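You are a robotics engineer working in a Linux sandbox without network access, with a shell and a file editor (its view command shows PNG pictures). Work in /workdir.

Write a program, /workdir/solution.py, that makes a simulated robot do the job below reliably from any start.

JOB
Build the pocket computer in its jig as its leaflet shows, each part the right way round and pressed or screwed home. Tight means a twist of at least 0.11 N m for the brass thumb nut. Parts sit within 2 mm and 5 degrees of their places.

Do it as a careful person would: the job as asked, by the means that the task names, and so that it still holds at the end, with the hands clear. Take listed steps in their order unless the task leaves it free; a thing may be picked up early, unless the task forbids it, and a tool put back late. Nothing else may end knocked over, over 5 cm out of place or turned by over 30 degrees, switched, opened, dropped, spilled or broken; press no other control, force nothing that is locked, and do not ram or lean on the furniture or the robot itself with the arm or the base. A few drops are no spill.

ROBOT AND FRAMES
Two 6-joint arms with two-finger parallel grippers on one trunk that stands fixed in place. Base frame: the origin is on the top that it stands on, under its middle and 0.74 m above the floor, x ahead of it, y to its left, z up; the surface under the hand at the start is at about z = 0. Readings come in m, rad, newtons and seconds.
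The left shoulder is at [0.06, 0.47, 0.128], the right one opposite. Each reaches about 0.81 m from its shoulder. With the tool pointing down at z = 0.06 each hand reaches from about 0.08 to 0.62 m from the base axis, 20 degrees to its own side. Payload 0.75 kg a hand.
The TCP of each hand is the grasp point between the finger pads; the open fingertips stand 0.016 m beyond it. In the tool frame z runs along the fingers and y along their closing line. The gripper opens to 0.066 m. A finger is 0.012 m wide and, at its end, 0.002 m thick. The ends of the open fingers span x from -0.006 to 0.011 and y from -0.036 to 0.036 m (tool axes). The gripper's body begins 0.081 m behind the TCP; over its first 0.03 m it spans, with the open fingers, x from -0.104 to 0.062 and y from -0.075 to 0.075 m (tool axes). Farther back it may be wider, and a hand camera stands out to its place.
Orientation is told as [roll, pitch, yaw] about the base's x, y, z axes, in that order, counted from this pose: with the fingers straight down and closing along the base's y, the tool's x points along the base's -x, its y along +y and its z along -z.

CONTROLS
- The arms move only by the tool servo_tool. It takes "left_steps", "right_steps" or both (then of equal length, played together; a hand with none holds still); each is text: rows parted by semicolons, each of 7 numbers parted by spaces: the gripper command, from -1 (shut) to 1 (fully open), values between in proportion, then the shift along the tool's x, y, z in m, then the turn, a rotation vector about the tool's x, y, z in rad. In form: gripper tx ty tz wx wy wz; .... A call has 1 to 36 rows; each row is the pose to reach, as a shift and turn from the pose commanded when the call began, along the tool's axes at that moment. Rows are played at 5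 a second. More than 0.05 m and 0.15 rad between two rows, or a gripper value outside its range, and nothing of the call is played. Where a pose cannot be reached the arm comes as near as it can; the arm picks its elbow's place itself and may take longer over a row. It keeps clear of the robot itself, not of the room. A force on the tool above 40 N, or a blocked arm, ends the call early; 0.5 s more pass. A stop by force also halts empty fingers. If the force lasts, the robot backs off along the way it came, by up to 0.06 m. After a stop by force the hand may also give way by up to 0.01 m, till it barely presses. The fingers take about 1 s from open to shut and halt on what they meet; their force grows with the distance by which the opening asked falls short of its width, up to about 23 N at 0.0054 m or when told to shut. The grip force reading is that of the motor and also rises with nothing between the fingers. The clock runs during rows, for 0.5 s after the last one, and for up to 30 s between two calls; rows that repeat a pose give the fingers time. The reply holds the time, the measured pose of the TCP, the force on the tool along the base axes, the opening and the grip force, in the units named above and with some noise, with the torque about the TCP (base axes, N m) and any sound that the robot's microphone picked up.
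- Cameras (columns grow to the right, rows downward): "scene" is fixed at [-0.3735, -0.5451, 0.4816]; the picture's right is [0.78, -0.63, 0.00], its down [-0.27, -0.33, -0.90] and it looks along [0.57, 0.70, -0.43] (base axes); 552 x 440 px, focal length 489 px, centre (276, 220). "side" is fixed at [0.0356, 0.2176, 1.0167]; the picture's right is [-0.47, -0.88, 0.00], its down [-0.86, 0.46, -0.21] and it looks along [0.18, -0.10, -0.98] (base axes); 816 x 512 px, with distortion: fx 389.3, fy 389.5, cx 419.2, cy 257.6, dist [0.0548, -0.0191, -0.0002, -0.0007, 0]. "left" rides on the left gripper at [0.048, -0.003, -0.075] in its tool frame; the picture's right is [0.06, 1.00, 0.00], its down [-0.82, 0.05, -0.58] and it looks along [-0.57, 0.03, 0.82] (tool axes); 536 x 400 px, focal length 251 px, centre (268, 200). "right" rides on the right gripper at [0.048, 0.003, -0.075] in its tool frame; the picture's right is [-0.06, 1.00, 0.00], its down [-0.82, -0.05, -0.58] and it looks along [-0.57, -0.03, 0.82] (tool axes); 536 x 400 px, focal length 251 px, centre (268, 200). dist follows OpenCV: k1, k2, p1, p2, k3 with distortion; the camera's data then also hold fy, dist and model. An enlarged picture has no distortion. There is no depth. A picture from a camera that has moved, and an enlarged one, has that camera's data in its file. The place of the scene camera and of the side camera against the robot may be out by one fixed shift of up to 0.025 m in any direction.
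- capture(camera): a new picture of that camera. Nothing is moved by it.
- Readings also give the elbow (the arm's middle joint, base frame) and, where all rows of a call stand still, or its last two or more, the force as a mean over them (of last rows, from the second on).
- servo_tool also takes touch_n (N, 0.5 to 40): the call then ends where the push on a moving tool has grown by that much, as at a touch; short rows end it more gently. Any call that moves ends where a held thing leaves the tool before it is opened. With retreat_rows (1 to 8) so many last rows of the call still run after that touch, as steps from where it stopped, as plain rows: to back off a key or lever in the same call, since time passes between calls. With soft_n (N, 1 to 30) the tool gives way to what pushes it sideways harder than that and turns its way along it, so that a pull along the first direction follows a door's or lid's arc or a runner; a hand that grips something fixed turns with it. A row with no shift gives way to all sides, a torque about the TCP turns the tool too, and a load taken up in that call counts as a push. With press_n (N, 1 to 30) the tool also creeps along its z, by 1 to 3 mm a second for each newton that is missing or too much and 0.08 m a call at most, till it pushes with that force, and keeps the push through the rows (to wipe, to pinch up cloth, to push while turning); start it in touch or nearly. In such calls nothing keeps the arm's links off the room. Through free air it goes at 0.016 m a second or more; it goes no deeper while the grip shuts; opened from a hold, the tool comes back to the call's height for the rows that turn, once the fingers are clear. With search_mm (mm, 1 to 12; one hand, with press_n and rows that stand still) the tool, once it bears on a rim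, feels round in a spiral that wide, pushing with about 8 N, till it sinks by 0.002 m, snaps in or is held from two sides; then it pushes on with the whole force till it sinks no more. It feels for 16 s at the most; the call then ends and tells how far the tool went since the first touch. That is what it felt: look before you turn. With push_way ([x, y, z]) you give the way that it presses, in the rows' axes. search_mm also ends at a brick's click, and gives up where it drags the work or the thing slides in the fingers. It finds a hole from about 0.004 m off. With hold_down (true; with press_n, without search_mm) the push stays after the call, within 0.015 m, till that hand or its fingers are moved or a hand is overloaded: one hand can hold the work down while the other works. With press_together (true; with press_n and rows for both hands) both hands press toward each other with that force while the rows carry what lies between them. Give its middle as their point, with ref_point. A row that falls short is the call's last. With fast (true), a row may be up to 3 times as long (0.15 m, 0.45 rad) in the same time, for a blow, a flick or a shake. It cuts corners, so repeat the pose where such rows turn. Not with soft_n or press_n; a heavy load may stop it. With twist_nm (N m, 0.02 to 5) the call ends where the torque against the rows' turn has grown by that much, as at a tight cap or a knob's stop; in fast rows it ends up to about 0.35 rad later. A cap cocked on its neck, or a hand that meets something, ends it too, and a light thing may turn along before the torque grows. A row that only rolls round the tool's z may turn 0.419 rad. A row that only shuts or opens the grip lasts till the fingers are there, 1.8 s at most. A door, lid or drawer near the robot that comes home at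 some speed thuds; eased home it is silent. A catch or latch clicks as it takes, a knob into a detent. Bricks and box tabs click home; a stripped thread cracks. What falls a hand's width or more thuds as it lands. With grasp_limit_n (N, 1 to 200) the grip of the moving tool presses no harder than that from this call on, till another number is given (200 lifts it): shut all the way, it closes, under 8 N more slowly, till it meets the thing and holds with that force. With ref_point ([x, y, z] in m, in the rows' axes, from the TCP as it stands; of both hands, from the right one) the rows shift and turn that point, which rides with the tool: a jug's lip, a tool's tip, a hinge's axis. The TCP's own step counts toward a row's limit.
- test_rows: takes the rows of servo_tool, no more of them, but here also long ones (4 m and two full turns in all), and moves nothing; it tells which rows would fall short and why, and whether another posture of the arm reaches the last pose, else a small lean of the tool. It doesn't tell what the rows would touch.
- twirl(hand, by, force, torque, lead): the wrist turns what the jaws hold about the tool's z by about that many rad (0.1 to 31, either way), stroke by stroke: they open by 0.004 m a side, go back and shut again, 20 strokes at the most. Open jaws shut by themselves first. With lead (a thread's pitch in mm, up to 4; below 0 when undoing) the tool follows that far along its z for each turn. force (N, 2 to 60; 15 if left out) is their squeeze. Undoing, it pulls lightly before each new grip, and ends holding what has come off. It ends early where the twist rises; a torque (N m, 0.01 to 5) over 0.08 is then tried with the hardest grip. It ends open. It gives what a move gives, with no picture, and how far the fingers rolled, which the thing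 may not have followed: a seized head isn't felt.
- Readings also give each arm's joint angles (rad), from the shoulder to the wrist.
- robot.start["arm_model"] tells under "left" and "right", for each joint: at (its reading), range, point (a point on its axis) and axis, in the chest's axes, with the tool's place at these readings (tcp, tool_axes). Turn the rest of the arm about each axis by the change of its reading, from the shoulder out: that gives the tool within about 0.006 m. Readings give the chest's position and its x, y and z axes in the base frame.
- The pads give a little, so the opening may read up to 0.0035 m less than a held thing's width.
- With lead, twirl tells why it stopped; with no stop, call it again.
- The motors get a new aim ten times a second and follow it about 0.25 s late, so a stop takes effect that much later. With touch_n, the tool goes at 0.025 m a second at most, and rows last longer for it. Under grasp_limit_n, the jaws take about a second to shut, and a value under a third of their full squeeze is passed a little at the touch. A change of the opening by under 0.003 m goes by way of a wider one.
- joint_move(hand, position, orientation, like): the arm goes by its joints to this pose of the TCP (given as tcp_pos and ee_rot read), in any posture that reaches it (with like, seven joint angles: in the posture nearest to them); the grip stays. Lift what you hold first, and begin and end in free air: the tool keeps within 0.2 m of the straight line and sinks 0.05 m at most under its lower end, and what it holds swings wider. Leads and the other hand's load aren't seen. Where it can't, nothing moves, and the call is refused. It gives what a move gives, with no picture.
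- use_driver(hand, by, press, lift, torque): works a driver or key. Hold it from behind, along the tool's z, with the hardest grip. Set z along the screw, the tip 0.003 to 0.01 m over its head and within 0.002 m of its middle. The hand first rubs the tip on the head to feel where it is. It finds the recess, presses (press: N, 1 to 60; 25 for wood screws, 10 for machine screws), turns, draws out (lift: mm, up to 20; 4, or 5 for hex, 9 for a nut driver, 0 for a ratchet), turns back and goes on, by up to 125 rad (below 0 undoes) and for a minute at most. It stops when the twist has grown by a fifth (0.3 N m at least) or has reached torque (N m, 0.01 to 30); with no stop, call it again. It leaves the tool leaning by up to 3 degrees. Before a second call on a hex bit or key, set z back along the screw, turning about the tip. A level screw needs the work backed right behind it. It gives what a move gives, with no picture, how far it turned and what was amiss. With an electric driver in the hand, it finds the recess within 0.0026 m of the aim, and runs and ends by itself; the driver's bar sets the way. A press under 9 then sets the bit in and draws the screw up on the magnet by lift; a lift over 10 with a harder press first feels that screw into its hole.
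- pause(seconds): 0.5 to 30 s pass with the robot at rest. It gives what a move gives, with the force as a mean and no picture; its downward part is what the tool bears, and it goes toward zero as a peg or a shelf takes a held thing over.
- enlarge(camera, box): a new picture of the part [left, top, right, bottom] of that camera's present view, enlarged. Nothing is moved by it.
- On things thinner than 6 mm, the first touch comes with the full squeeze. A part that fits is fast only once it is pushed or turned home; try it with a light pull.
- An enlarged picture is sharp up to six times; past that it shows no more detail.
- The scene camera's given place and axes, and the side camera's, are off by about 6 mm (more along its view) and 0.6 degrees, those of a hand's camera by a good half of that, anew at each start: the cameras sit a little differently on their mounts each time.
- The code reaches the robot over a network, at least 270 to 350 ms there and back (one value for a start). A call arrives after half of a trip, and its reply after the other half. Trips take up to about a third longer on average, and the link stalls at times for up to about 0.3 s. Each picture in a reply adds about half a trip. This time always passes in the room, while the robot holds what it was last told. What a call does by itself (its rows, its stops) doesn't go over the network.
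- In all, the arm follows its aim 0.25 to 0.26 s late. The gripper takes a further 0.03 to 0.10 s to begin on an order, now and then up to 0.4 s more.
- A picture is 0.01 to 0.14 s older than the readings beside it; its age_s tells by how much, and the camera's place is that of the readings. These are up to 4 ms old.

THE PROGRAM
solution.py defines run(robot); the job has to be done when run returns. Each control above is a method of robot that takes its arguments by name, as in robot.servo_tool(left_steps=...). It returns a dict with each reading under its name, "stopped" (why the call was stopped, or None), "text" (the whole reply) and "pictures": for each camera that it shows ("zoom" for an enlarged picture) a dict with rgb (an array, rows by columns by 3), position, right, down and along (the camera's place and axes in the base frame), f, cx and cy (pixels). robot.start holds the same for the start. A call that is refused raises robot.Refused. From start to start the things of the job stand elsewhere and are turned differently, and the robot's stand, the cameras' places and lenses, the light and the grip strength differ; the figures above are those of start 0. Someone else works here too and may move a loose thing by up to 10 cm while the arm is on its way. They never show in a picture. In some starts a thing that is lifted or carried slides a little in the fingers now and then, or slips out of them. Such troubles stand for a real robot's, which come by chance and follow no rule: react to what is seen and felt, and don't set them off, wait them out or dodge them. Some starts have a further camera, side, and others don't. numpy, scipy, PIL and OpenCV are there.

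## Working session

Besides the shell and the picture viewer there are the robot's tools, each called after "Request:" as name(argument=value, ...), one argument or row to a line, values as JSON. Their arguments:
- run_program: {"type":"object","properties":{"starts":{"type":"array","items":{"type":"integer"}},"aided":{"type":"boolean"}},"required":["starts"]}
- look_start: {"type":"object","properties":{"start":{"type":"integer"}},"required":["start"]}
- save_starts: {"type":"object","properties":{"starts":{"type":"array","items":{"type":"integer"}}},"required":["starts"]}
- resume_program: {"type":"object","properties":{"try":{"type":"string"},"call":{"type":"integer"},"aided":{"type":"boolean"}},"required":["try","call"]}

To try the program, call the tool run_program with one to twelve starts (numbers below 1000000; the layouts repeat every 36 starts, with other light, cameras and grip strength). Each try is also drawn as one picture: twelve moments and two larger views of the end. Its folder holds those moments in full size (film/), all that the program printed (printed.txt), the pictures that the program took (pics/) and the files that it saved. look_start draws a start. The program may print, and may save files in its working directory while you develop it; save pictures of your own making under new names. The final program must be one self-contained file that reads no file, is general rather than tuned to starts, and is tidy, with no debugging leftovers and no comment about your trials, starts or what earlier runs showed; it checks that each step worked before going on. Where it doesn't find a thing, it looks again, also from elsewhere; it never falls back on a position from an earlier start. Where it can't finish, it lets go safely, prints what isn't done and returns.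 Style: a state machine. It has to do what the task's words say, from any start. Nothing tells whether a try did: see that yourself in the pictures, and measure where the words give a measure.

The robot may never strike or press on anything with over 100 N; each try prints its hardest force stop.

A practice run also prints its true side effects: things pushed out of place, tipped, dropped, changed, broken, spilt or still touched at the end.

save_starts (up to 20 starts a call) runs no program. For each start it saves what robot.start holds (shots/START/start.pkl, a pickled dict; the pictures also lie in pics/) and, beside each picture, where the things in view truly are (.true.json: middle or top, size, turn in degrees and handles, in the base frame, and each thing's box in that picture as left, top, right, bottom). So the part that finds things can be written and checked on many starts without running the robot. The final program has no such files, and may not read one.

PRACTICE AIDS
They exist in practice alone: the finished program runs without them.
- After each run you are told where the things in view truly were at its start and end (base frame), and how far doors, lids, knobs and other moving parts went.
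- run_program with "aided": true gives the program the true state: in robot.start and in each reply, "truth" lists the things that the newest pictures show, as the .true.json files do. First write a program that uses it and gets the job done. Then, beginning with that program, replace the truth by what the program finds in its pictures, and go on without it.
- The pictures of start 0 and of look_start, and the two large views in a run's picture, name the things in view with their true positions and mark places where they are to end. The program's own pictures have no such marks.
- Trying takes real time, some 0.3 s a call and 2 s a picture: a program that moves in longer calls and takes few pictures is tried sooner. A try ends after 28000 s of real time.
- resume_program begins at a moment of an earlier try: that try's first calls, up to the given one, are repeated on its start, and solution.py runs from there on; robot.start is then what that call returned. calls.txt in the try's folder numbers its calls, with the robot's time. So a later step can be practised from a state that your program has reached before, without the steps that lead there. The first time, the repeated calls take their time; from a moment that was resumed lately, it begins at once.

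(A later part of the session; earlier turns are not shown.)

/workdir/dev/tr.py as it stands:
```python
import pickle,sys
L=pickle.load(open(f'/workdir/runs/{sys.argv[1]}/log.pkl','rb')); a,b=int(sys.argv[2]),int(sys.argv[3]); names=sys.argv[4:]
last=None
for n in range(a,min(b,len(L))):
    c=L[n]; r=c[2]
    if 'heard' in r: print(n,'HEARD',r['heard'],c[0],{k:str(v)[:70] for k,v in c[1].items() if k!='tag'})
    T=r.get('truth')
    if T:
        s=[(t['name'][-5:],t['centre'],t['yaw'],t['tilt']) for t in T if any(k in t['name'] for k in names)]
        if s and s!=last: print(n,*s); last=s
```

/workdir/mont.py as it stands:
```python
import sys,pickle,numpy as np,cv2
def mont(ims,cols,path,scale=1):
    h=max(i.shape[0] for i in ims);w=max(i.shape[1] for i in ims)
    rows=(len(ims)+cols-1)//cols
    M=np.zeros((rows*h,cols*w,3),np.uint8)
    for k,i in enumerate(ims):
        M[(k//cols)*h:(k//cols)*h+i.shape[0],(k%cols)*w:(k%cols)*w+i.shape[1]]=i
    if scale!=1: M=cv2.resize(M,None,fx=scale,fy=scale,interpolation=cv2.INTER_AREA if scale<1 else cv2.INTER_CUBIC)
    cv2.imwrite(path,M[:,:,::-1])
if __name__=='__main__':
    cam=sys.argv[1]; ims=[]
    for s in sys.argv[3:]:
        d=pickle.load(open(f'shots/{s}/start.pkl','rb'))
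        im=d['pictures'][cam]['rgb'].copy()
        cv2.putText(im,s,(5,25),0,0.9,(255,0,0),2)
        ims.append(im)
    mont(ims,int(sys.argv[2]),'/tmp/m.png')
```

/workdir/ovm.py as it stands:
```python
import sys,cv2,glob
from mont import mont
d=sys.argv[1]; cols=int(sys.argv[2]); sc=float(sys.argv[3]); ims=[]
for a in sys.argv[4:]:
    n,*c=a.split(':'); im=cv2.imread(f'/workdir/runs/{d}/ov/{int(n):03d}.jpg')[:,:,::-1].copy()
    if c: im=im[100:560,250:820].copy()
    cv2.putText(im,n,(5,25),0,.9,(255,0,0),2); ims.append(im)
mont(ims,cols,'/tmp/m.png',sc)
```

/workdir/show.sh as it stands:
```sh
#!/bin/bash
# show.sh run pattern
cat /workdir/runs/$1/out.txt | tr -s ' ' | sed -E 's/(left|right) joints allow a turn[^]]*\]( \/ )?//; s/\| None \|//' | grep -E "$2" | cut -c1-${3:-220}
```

```bash
cd /workdir; python dev/tr.py 014_start13 546 781 nut frame shell | sed -E "s/\('b nut', \[0.305[^)]*\)//; s/[][',()]//g" | awk 'NR%1==0' | cut -c1-120 | head -70; ./show.sh 014_start13 '^#(6[4-9][0-9]|7[0-9][0-9]) roll' 100 | head -20; python ovm.py 014_start13 3 0.6 236:c 238:c 239:c 252:c 254:c 258:c
```

```text
546 frame 0.245 0.001 0.021 -90.0 0 b nut 0.245 0.063 0.042 84.0 0  shell 0.245 0.001 0.023 -90.0 0
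553 frame 0.245 0.0 0.021 -90.0 0 b nut 0.245 0.062 0.042 -12.0 0  shell 0.245 0.0 0.023 -90.0 0
554 frame 0.245 0.0 0.021 -90.0 0 b nut 0.245 0.062 0.042 -126.0 0  shell 0.245 0.0 0.023 -90.0 0
555 frame 0.245 0.0 0.021 -90.0 0 b nut 0.244 0.062 0.042 138.0 0  shell 0.245 0.0 0.023 -90.0 0
558 frame 0.245 0.0 0.021 -90.0 0 b nut 0.245 0.062 0.042 138.0 0  shell 0.245 0.0 0.023 -90.0 0
563 frame 0.245 0.0 0.021 -90.0 0 b nut 0.244 0.062 0.042 138.0 0  shell 0.245 0.0 0.023 -90.0 0
564 frame 0.245 0.001 0.021 -90.0 0 b nut 0.245 0.063 0.042 64.0 0  shell 0.245 0.001 0.023 -90.0 0
565 frame 0.245 0.001 0.021 -90.0 0 b nut 0.245 0.062 0.041 -51.0 0  shell 0.245 0.0 0.023 -90.0 0
566 frame 0.245 0.0 0.021 -90.0 0 b nut 0.245 0.062 0.041 -149.0 0  shell 0.245 0.0 0.023 -90.0 0
568 frame 0.245 0.0 0.021 -90.0 0 b nut 0.244 0.062 0.041 -149.0 0  shell 0.244 0.0 0.023 -90.0 0
569 frame 0.245 0.0 0.021 -90.0 0 b nut 0.244 0.062 0.041 -149.0 0  shell 0.245 0.0 0.023 -90.0 0
575 frame 0.245 0.001 0.021 -90.0 0 b nut 0.245 0.063 0.041 114.0 0  shell 0.245 0.001 0.023 -90.0 0
576 frame 0.245 0.0 0.021 -90.0 0 b nut 0.245 0.062 0.041 0.0 0  shell 0.245 0.0 0.023 -90.0 0
577 frame 0.245 0.0 0.021 -90.0 0 b nut 0.245 0.061 0.041 -98.0 0  shell 0.245 0.0 0.024 -90.0 0
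579 frame 0.245 0.0 0.021 -90.0 0 b nut 0.245 0.061 0.041 -98.0 0  shell 0.245 -0.001 0.024 -90.0 0
580 frame 0.245 0.0 0.021 -90.0 0 b nut 0.245 0.062 0.04 -98.0 0  shell 0.245 0.0 0.023 -90.0 0
584 frame 0.245 0.001 0.021 -90.0 0 b nut 0.245 0.062 0.04 -98.0 0  shell 0.245 0.0 0.023 -90.0 0
585 frame 0.245 0.001 0.021 -90.0 0 b nut 0.245 0.063 0.04 165.0 0  shell 0.245 0.001 0.023 -90.0 0
586 frame 0.245 0.001 0.021 -90.0 0 b nut 0.245 0.063 0.04 50.0 0  shell 0.245 0.001 0.023 -90.0 0
587 frame 0.245 0.0 0.021 -90.0 1 b nut 0.245 0.062 0.041 -47.0 1  shell 0.245 0.0 0.024 -90.0 1
589 frame 0.245 0.0 0.021 -90.0 1 b nut 0.244 0.061 0.041 -48.0 1  shell 0.244 -0.001 0.024 -90.0 1
590 frame 0.245 0.0 0.021 -90.0 0 b nut 0.245 0.062 0.04 -48.0 0  shell 0.245 0.0 0.023 -90.0 0
594 frame 0.245 0.0 0.021 -90.0 0 b nut 0.244 0.062 0.04 -47.0 0  shell 0.245 0.0 0.023 -90.0 0
595 frame 0.245 0.001 0.021 -90.0 0 b nut 0.245 0.063 0.04 -118.0 0  shell 0.245 0.001 0.023 -90.0 0
596 frame 0.245 0.001 0.021 -90.0 0 b nut 0.245 0.062 0.039 129.0 0  shell 0.245 0.0 0.023 -90.0 0
597 frame 0.245 0.0 0.021 -90.0 1 b nut 0.245 0.062 0.041 32.0 1  shell 0.245 0.0 0.024 -90.0 1
599 frame 0.245 0.0 0.021 -90.0 1 b nut 0.244 0.061 0.04 32.0 1  shell 0.245 -0.001 0.024 -90.0 1
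600 frame 0.245 0.0 0.021 -90.0 0 b nut 0.245 0.062 0.039 32.0 0  shell 0.245 0.0 0.023 -90.0 0
603 frame 0.245 0.0 0.021 -90.0 0 b nut 0.245 0.062 0.039 30.0 0  shell 0.245 0.0 0.023 -90.0 0
604 frame 0.245 0.001 0.021 -90.0 0 b nut 0.245 0.063 0.039 -68.0 0  shell 0.245 0.001 0.023 -90.0 0
605 frame 0.245 0.001 0.021 -90.0 0 b nut 0.245 0.062 0.039 174.0 0  shell 0.245 0.0 0.023 -90.0 0
606 frame 0.245 0.0 0.021 -90.0 0 b nut 0.245 0.062 0.039 76.0 0  shell 0.245 0.0 0.023 -90.0 0
609 frame 0.245 0.0 0.021 -90.0 0 b nut 0.245 0.062 0.038 76.0 0  shell 0.245 0.0 0.023 -90.0 0
612 frame 0.245 0.0 0.021 -90.0 0 b nut 0.245 0.062 0.038 -20.0 0  shell 0.245 0.0 0.023 -90.0 0
613 frame 0.245 0.001 0.021 -90.0 0 b nut 0.245 0.062 0.038 -135.0 0  shell 0.245 0.0 0.023 -90.0 0
614 frame 0.245 0.0 0.021 -90.0 0 b nut 0.245 0.061 0.039 127.0 0  shell 0.245 -0.001 0.024 -90.0 0
616 frame 0.245 0.0 0.021 -90.0 1 b nut 0.245 0.061 0.039 127.0 1  shell 0.245 -0.001 0.024 -90.0 1
617 frame 0.245 0.0 0.021 -90.0 0 b nut 0.245 0.062 0.038 127.0 0  shell 0.245 0.0 0.023 -90.0 0
625 frame 0.245 0.001 0.021 -90.0 0 b nut 0.245 0.063 0.037 90.0 0  shell 0.245 0.001 0.023 -90.0 0
626 frame 0.245 0.001 0.021 -90.0 0 b nut 0.245 0.063 0.037 83.0 0  shell 0.245 0.001 0.023 -90.0 0
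633 frame 0.245 0.001 0.021 -90.0 0 b nut 0.245 0.063 0.037 83.0 0 
634 frame 0.245 0.001 0.021 -90.0 0 b nut 0.245 0.063 0.037 83.0 0  shell 0.245 0.001 0.023 -90.0 0
644 frame 0.245 0.001 0.021 -90.0 0 b nut 0.245 0.063 0.038 83.0 0  shell 0.245 0.001 0.023 -90.0 0
645 frame 0.245 0.001 0.021 -90.0 0 b nut 0.245 0.063 0.037 82.0 0  shell 0.245 0.001 0.023 -90.0 0
646 frame 0.245 0.001 0.021 -90.0 0 b nut 0.245 0.062 0.037 82.0 0  shell 0.245 0.0 0.023 -90.0 0
647 frame 0.245 0.001 0.021 -90.0 0 b nut 0.244 0.063 0.037 79.0 0  shell 0.244 0.001 0.023 -90.0 0
648 frame 0.245 0.001 0.021 -90.0 0 b nut 0.244 0.063 0.037 79.0 0  shell 0.245 0.001 0.023 -90.0 0
665 frame 0.245 0.0 0.021 -90.0 0 b nut 0.245 0.062 0.037 79.0 0  shell 0.245 0.0 0.023 -90.0 0
666 frame 0.245 0.001 0.021 -90.0 0 b nut 0.245 0.063 0.037 79.0 0  shell 0.245 0.001 0.023 -90.0 0
667 frame 0.245 0.001 0.021 -90.0 0 b nut 0.245 0.062 0.037 79.0 0  shell 0.245 0.0 0.023 -90.0 0
668 frame 0.245 0.001 0.021 -90.0 0 b nut 0.245 0.063 0.037 79.0 0  shell 0.245 0.001 0.023 -90.0 0
670 frame 0.245 0.0 0.021 -90.0 1 b nut 0.245 0.062 0.039 79.0 1  shell 0.245 0.0 0.024 -90.0 1
671 frame 0.245 0.001 0.021 -90.0 0 b nut 0.245 0.062 0.037 79.0 0  shell 0.245 0.0 0.023 -90.0 0
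674 frame 0.245 0.0 0.021 -90.0 0 b nut 0.245 0.062 0.037 79.0 0  shell 0.245 0.0 0.023 -90.0 0
675 frame 0.245 0.001 0.021 -90.0 0 b nut 0.244 0.063 0.037 78.0 0  shell 0.245 0.001 0.023 -90.0 0
676 frame 0.245 0.001 0.021 -90.0 0 b nut 0.245 0.063 0.037 78.0 0  shell 0.245 0.001 0.023 -90.0 0
677 frame 0.245 0.001 0.021 -90.0 0 b nut 0.244 0.063 0.037 77.0 0  shell 0.245 0.001 0.023 -90.0 0
678 frame 0.245 0.001 0.021 -90.0 0 b nut 0.244 0.063 0.037 77.0 0  shell 0.244 0.001 0.023 -90.0 0
679 frame 0.245 0.001 0.021 -90.0 0 b nut 0.244 0.063 0.037 77.0 0  shell 0.245 0.001 0.023 -90.0 0
694 frame 0.245 0.001 0.021 -90.0 0 b nut 0.245 0.063 0.037 77.0 0  shell 0.245 0.001 0.023 -90.0 0
695 frame 0.245 0.001 0.021 -90.0 0 b nut 0.244 0.063 0.037 77.0 0  shell 0.244 0.001 0.023 -90.0 0
696 frame 0.245 0.001 0.021 -90.0 0 b nut 0.245 0.063 0.037 77.0 0  shell 0.245 0.001 0.023 -90.0 0
697 frame 0.245 0.001 0.021 -90.0 0 b nut 0.244 0.063 0.038 76.0 0  shell 0.245 0.001 0.023 -90.0 0
698 frame 0.245 0.001 0.021 -90.0 0 b nut 0.244 0.063 0.037 76.0 0  shell 0.244 0.001 0.023 -90.0 0
713 frame 0.245 0.0 0.021 -90.0 0 b nut 0.245 0.062 0.037 76.0 0  shell 0.245 0.0 0.023 -90.0 0
714 frame 0.245 0.001 0.021 -90.0 0 b nut 0.244 0.063 0.037 76.0 0  shell 0.245 0.001 0.023 -90.0 0
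715 frame 0.245 0.001 0.021 -90.0 0 b nut 0.245 0.062 0.037 76.0 0  shell 0.245 0.0 0.023 -90.0 0
716 frame 0.245 0.001 0.021 -90.0 0 b nut 0.244 0.063 0.037 76.0 0  shell 0.245 0.001 0.023 -90.0 0
718 frame 0.245 0.001 0.021 -90.0 0 b nut 0.244 0.063 0.037 76.0 0  shell 0.244 0.001 0.023 -90.0 0
719 frame 0.245 0.001 0.021 -90.0 0 b nut 0.244 0.063 0.037 76.0 0  shell 0.245 0.001 0.023 -90.0 0
#645 roll 0 -1 F[-1. -0. -0.] Mz 0.18 w14.3 
#646 roll 0 1 F[ 0. -2. 0.] Mz 0.13 w13.6 
#666 roll 0 -1 F[-1. 2. -0.] Mz 0.2 w14.3 
#667 roll 0 1 F[ 1. -3. -0.] Mz 0.15 w13.6 
#668 roll 0 2.70 F[-0. -1. -0.] Mz 0.18 w13.9 
#675 roll 1 -1 F[-1. 0. -0.] Mz 0.17 w14.3 
#676 roll 1 1 F[-1. 1. 0.] Mz 0.11 w13.6 
#695 roll 0 -1 F[ 0. -1. -0.] Mz 0.11 w14.3 
#696 roll 0 1 F[-1. 1. -0.] Mz -0.06 w13.3 
#714 roll 0 -1 F[ 1. -2. 0.] Mz 0.13 w14.3 
#715 roll 0 1 F[ 2. -5. -0.] Mz 0.08 w13.6 
#732 roll 0 -1 F[ 1. -4. -0.] Mz 0.19 w14.3 
#733 roll 0 1 F[ 1. -2. 0.] Mz 0.09 w13.3 
#752 roll 0 -1 F[ 1. -2. 0.] Mz 0.11 w14.3 
#753 roll 0 1 F[ 1. -2. 0.] Mz 0.09 w13.6 
#772 roll 0 -1 F[ 2. -4. 0.] Mz 0.19 w14.3 
#773 roll 0 1 F[ 1. -2. -0.] Mz 0.02 w13.3 
```

View /tmp/m.png

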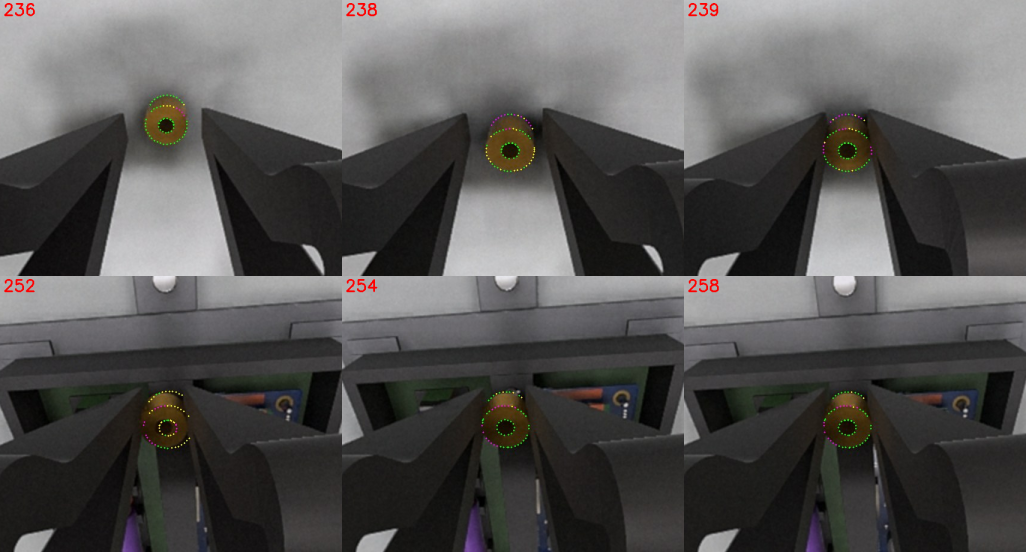

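```bash
cd /workdir; wc -l dev/*.py; cat solution.py
```

```text
   256 dev/arm.py
    33 dev/ba.py
    23 dev/base.py
   203 dev/bench.py
    19 dev/d0.py
     7 dev/d1.py
    34 dev/d2.py
    21 dev/d3.py
     5 dev/d4.py
    16 dev/d5.py
    33 dev/d6.py
    22 dev/e1.py
     8 dev/e2.py
   117 dev/finder.py
    11 dev/g1.py
    73 dev/geom.py
   298 dev/handling.py
    71 dev/harness.py
   177 dev/job.py
    25 dev/kin.py
     7 dev/lg.py
   120 dev/models.py
    79 dev/parts.py
   124 dev/planner.py
    19 dev/plot.py
    36 dev/pm.py
   154 dev/seeing.py
   118 dev/solids.py
    63 dev/tools.py
    10 dev/tr.py
   171 dev/vision.py
  2353 total
import sys; sys.path.insert(0,'/workdir/dev')
from harness import *
class X(Job):
    def watch_work(self):
        r=super().watch_work(); truth(self.part.name); return r
    def inspect(self):
        try: super().inspect()
        finally: truth(self.part.name)
    def screw(self):
        a=self.arm; self.part.place=self.seat_of(self.part); first=self.part is self.parts[7]
        def peek(): a.look(); truth(self.part.name)
        for k in range(8):
            self.regrip(5 if first else 8)
            for t in (-1,1,STROKE): a.roll(t); note('roll',k,t,a)
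            peek()
        for f in ((8,11,15,20) if first else (12,16,200)):
            self.regrip(f)
            for t in (.01,.02,.03,.04,.06,.1,.2,.5,1.): a.roll(t-STROKE); note('tight',f,t,1e3*(t-STROKE-a.clockwise*a.posture[5]),a)
            peek()
def run(robot): play(robot,X)
```

```bash
cd /workdir/dev; cat geom.py arm.py
```

```text
import math

import cv2
import numpy as np
from scipy.spatial.transform import Rotation

# ---------------------------------------------------------------------------- geometry

MM = 1e-3
DEG = math.pi / 180
UP = np.array([0.0, 0.0, 1.0])
TOOL_DOWN = np.diag([-1.0, 1.0, -1.0])
inv = np.linalg.inv
norm = np.linalg.norm


def turn(vector):
    return cv2.Rodrigues(np.asarray(vector, float))[0]


def turn_vector(rotation):
    return Rotation.from_matrix(rotation).as_rotvec()


def pose(rotation=None, position=(0, 0, 0)):
    result = np.eye(4)
    if rotation is not None:
        result[:3, :3] = rotation
    result[:3, 3] = position
    return result


def flat_pose(x, y, z=0.0, yaw=0.0):
    return pose(turn((0, 0, yaw)), (x, y, z))


def step_pose(step):
    """The pose for a shift and a rotation vector."""
    return pose(turn(step[3:]), step[:3])


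def pose_step(transform):
    return np.r_[transform[:3, 3], turn_vector(transform[:3, :3])]


def offset(target, place):
    """The step from a target to a place, in mm and degrees."""
    return pose_step(inv(target) @ place) / np.repeat([MM, DEG], 3)


def apply(transform, points):
    return np.asarray(points, float) @ transform[:3, :3].T + transform[:3, 3]


def yaw_of(transform):
    return math.atan2(transform[1, 0], transform[0, 0])


def wrap(angle):
    return (angle + math.pi) % (2 * math.pi) - math.pi


def adjoint(transform):
    """Carries a small step from the frame `transform` into the frame it is given in."""
    rotation, position = transform[:3, :3], transform[:3, 3]
    result = np.kron(np.eye(2), rotation)
    result[:3, 3:] = np.cross(position, rotation.T).T
    return result


def spread(shift_mm, turn_deg):
    """Covariance of a small step; each argument is one number or one for each axis."""
    return np.diag(np.r_[np.ones(3) * shift_mm * MM, np.ones(3) * turn_deg * DEG] ** 2)
from models import *
from vision import *

def note(*words): pass  # dev

# ---------------------------------------------------------------------------- arms

JOINTS = [0, 1, 3, 4, 5, 6]
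OPEN = 0.066
FINGERTIP = np.array([3.7, 0.0, 16.0]) * MM
STIFFNESS = np.array([43, 265, 227, 10, 37, 10.4])      # of the joints, in N m per rad


class Setback(Exception):
    """A step did not go as planned."""


def nearest_rotation(matrix):
    left, _, right = np.linalg.svd(matrix)
    return left @ right


def camera_pose(picture):
    return pose(nearest_rotation(np.c_[picture["right"], picture["down"], picture["along"]]), picture["position"])


def reported_pose(reply, hand):
    rotation = Rotation.from_euler("xyz", reply[hand + "_ee_rot"]).as_matrix()
    return pose(rotation @ TOOL_DOWN, reply[hand + "_tcp_pos"])


class Chain:
    """The kinematics of one arm, as its motors tell them."""

    def __init__(self, model, chest):
        self.rest, self.limits = np.array(model["at"])[JOINTS], np.array(model["range"])[JOINTS]
        self.points = np.array(model["point"])[JOINTS] + chest
        self.axes = np.array(model["axis"])[JOINTS]
        self.axes /= norm(self.axes, axis=1, keepdims=True)
        self.tool = pose(nearest_rotation(np.transpose(model["tool_axes"])), np.array(model["tcp"]) + chest)

    def forward(self, angles):
        """The tool's pose, and a point and the axis of each joint."""
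        rotation, shift, points, axes = np.eye(3), np.zeros(3), [], []
        for point, axis, change in zip(self.points, self.axes, angles - self.rest):
            points.append(rotation @ point + shift)
            axes.append(rotation @ axis)
            rotation = rotation @ turn(axis * change)
            shift = points[-1] - rotation @ point
        return pose(rotation, shift) @ self.tool, np.array(points), np.array(axes)

    def solve(self, target, seed=None):
        """The joint angles for a pose, with the elbow up; None if it is out of reach."""
        if seed is None:
            wrist = apply(target @ inv(self.tool), self.points[4]) - self.points[0]
            wrist_at_rest = self.points[4] - self.points[0]
            swing = wrap(math.atan2(wrist[1], wrist[0]) - math.atan2(wrist_at_rest[1], wrist_at_rest[0]))
            roll = wrap(yaw_of(target) - yaw_of(self.tool) - swing)
            seed = self.rest + np.r_[swing * np.sign(self.axes[0, 2]), 0, 0, 0, 0, roll * np.sign(self.axes[5, 2])]
        angles = np.array(seed, float)
        for _ in range(20):
            tool, points, axes = self.forward(angles)
            miss = np.r_[target[:3, 3] - tool[:3, 3], turn_vector(target[:3, :3] @ tool[:3, :3].T)]
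            if abs(miss).max() < 1e-6:
                return np.r_[angles[:5], wrap(angles[5])]
            jacobian = np.c_[np.cross(axes, tool[:3, 3] - points), axes].T
            change = np.linalg.solve(jacobian.T @ jacobian + 1e-7 * np.eye(6), jacobian.T @ miss)
            angles += change * min(1.0, 0.5 / abs(change).max())
        return None


class Arm:
    """One arm with its camera. Poses are true ones in the base frame; postures are joint readings."""

    def __init__(self, robot, hand):
        self.robot, self.hand, self.side = robot, hand, 1 if hand == "left" else -1
        start = robot.start
        self.chain = Chain(start["arm_model"][hand], np.round(start["chest position"], 3))
        self.given_mount = inv(reported_pose(start, hand)) @ camera_pose(start["pictures"][hand])
        self.errors = np.zeros(15)      # of the joints' zeros (6), the camera's mount (6) and the arm's foot (3)
        self.slack = np.array([[0, 0, 0, 0, 0, 0], [3.5, 11.5, 9, 2.5, 2, 5]]).T * 1e-3     # bias and friction
        self.slack_covariance = np.array([np.diag([0.3 * band, 0.2 * band]) ** 2 for band in self.slack[:, 1]])
        self.grip, self.command, self.latched = 1.0, None, False
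        self.clockwise = np.sign(self.chain.axes[5] @ self.chain.tool[:3, 2])
        self.read(start)

    # -- where things are

    def tool(self, posture=None):
        posture = self.posture if posture is None else posture
        return pose(None, self.errors[12:]) @ self.chain.forward(posture + self.errors[:6])[0]

    def tip(self):
        return apply(self.tool(), FINGERTIP)

    def mount(self):
        return step_pose(self.errors[6:12]) @ self.given_mount

    def solve(self, target):
        """The posture that puts the tool at a pose; None if there is no comfortable one."""
        posture = self.reach(target)
        if posture is None:
            return None
        low = np.maximum(self.chain.limits[:, 0] + 0.06, (-np.inf, -np.inf, 0.55, -1.2, 0.3, -np.inf))
        high = np.minimum(self.chain.limits[:, 1] - 0.06, (np.inf, np.inf, np.inf, 1.2, np.inf, np.inf))
        return posture if (posture > low).all() and (posture < high).all() else None

    def reach(self, target):
        """The posture that puts the tool at a pose, comfortable or not; None if there is none."""
        angles = self.chain.solve(pose(None, -self.errors[12:]) @ target)
        return None if angles is None else angles - self.errors[:6]

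    def read(self, reply):
        self.reply = reply  # dev
        self.listen(reply)
        self.opening, self.twist = reply[self.hand + "_grip_width"], reply[self.hand + "_moment"][2]
        self.locate(reported_pose(reply, self.hand), np.array(reply[self.hand + "_joint angles"])[JOINTS])

    def listen(self, reply):
        """Notes whether a catch was last heard to snap shut or to pop open."""
        sounds = str(reply.get("heard"))
        if "snap" in sounds or "pop" in sounds:
            self.latched = sounds.rfind("snap") > sounds.rfind("pop")
        note("HEARD", sounds) if "heard" in reply else None  # dev

    def locate(self, reported, near):
        posture = self.chain.solve(reported, near)
        self.posture = near if posture is None else posture

    def look(self):
        reply = self.robot.capture(camera=self.hand)
        self.listen(reply)
        picture = reply["pictures"][self.hand]
        self.locate(camera_pose(picture) @ inv(self.given_mount), self.posture)
        view = View(picture, table_colour(picture["rgb"]))
        view.posture, view.place = self.posture, self.tool() @ self.mount()
        view.fingers = (finger_shape(self.opening), inv(self.mount()))
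        return view

    # -- moving

    def bias(self, posture):
        """What the command must be ahead of the posture for the joints to rest there."""
        _, points, axes = self.chain.forward(posture)
        elbow, wrist = (points[[2, 4]] - points[1]) @ np.cross(axes[1], UP)
        return self.slack[:, 0] - np.array([0, 0.030 * (wrist + elbow), 0.032 * (wrist - elbow), 0, 0, 0])

    def order(self, control, **arguments):
        """Calls one of the robot's controls, which must run to its end."""
        try:
            reply = control(**arguments)
        except self.robot.Refused as refusal:
            self.command = None
            raise Setback(f"a move of the {self.hand} arm was refused: {refusal}") from refusal
        self.read(reply)
        if reply["stopped"]:
            self.command = None
            raise Setback(reply["stopped"])

    def commanded(self):
        """The pose that the arm is told to hold; where that is unknown, it is raised and given a new one."""
        if self.command is None:
            self.send([np.r_[UP @ self.tool()[:3, :3] * height, 0, 0, 0] for height in (0.008, 0.016, 0.016)])
            target = self.chain.forward(self.posture + self.bias(self.posture))[0]
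            self.order(self.robot.joint_move, hand=self.hand, position=target[:3, 3].tolist(),
                       orientation=Rotation.from_matrix(target[:3, :3] @ TOOL_DOWN).as_euler("xyz").tolist(),
                       like=np.insert(self.posture, 2, 0).tolist())
            self.command = target
        return self.command

    def send(self, steps, **options):
        """Plays rows that are given from the present command on."""
        rows = ";".join(" ".join(f"{value:.6f}" for value in (self.grip, *step)) for step in steps)
        self.order(self.robot.servo_tool, **{self.hand + "_steps": rows}, **options)
        if self.command is not None:
            self.command = self.command @ step_pose(steps[-1])

    def play(self, commands):
        """Plays commands that are given as joint angles."""
        for first in range(0, len(commands), 36):
            back = inv(self.commanded())
            self.send([pose_step(back @ self.chain.forward(command)[0]) for command in commands[first:first + 36]])

    def ask_opening(self, width):
        self.grip = float(np.clip(2 * width / OPEN - 1, -1, 1))

    def set_opening(self, width, **options):
        self.ask_opening(width)
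        self.send(np.zeros((2, 6)), **options)

    def squeeze(self, force=200):
        self.set_opening(0, grasp_limit_n=force)

    def glide(self, waypoints, pace=1.0):
        """Moves through postures, leading each joint by its friction, and leaves the joints free of strain."""
        self.commanded()
        corners = [self.posture] + list(waypoints)
        path = np.vstack([np.linspace(a, b, 8, endpoint=False) for a, b in zip(corners, corners[1:])] + corners[-1:])
        tools = [self.chain.forward(posture)[0] for posture in path]
        steps = np.array([pose_step(inv(a) @ b) for a, b in zip(tools, tools[1:])])
        effort = np.r_[0, np.cumsum(np.maximum(norm(steps[:, :3], axis=1) / 0.04, norm(steps[:, 3:], axis=1) / 0.13))]
        speeds = [1.0]
        while sum(speeds) * pace < effort[-1]:
            count = len(speeds) + 1
            speeds = [min(1.0, 0.4 * (k + 1), 0.2 * 2.0 ** min(count - 1 - k, 3)) for k in range(count)]
        marks = np.r_[0, np.cumsum(speeds)] / sum(speeds) * effort[-1]
        postures = np.array([np.interp(marks, effort, column) for column in path.T]).T
        commands, lean = [], np.zeros(6)
        for before, posture in zip(postures, postures[1:]):
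            lean = np.where(abs(posture - before) > 1e-5, np.sign(posture - before), lean)
            commands.append(posture + self.bias(posture) + lean * self.slack[:, 1])
        self.play(commands + [commands[-1]] * 2 + [postures[-1] + self.bias(postures[-1])])
        self.learn(postures[-1] - self.posture, lean, abs(postures[-1] - postures[0]))

    def push(self, posture, force):
        """Bears down with a force from a posture. Where the work gives way, the shoulder alone follows it."""
        tool, points, axes = self.chain.forward(posture + self.errors[:6])
        torque = -force * np.cross(axes, apply(tool, FINGERTIP) - points)[:, 2]
        lean = np.sign(posture - self.posture) * (abs(posture - self.posture) > 1e-3)
        lean[1] = np.sign(force)
        self.play([posture + self.bias(posture) + lean * self.slack[:, 1] + torque / STIFFNESS] * 3)

    def relax(self):
        self.push(self.posture, 0)

    def roll(self, angle, step=0.35):
        """Turns the wrist alone, to an angle that counts clockwise from the middle of its range."""
        change = angle - self.clockwise * self.chain.solve(self.commanded(), self.posture)[5]
        count = 1 + int(abs(change) / step)
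        self.send([(0, 0, 0, 0, 0, change * min(row / count, 1)) for row in range(1, count + 3)])

    def learn(self, shortfall, lean, travel):
        """Updates each moved joint's bias and friction from how far it fell short."""
        for joint in np.flatnonzero(lean):
            covariance, band = self.slack_covariance[joint], self.slack[joint, 1]
            covariance += np.diag([(0.04 + min(travel[joint], 0.25)) * band, 0.02 * band]) ** 2
            effect = np.array([1.0, lean[joint]])
            noise = (2.5e-3 + min(0.02 * travel[joint], 3e-3)) ** 2
            gain = covariance @ effect / (effect @ covariance @ effect + noise)
            self.slack[joint] += gain * np.clip(shortfall[joint], -0.01, 0.01)
            self.slack[joint, 1] = max(self.slack[joint, 1], 1e-3)
            covariance -= np.outer(gain, effect @ covariance)

    def trim(self, target, tilt=0.6 * DEG):
        """A posture that brings the fingertips to a pose, sparing waist and elbow if a slight tilt will do."""
        tool, points, axes = self.chain.forward(self.posture + self.errors[:6])
        tip = apply(tool, FINGERTIP)
        miss = np.r_[apply(target, FINGERTIP) - tip - self.errors[12:], turn_vector(target[:3, :3] @ tool[:3, :3].T)]
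        jacobian = np.c_[np.cross(axes, tip - points), axes].T
        weight = np.array([1, 1, 1, 0.01, 0.01, 0.05])
        for free in ([1, 3, 4, 5], [0, 1, 3, 4, 5], [1, 2, 3, 4, 5], [0, 1, 2, 3, 4, 5]):
            change = np.zeros(6)
            change[free] = np.linalg.lstsq(jacobian[:, free] * weight[:, None], miss * weight, rcond=None)[0]
            if norm((miss - jacobian @ change)[3:5]) < tilt:
                break
        return self.posture + change * (abs(change) * norm(jacobian[:3], axis=0) + 0.06 * abs(change) > 0.08 * MM)
```

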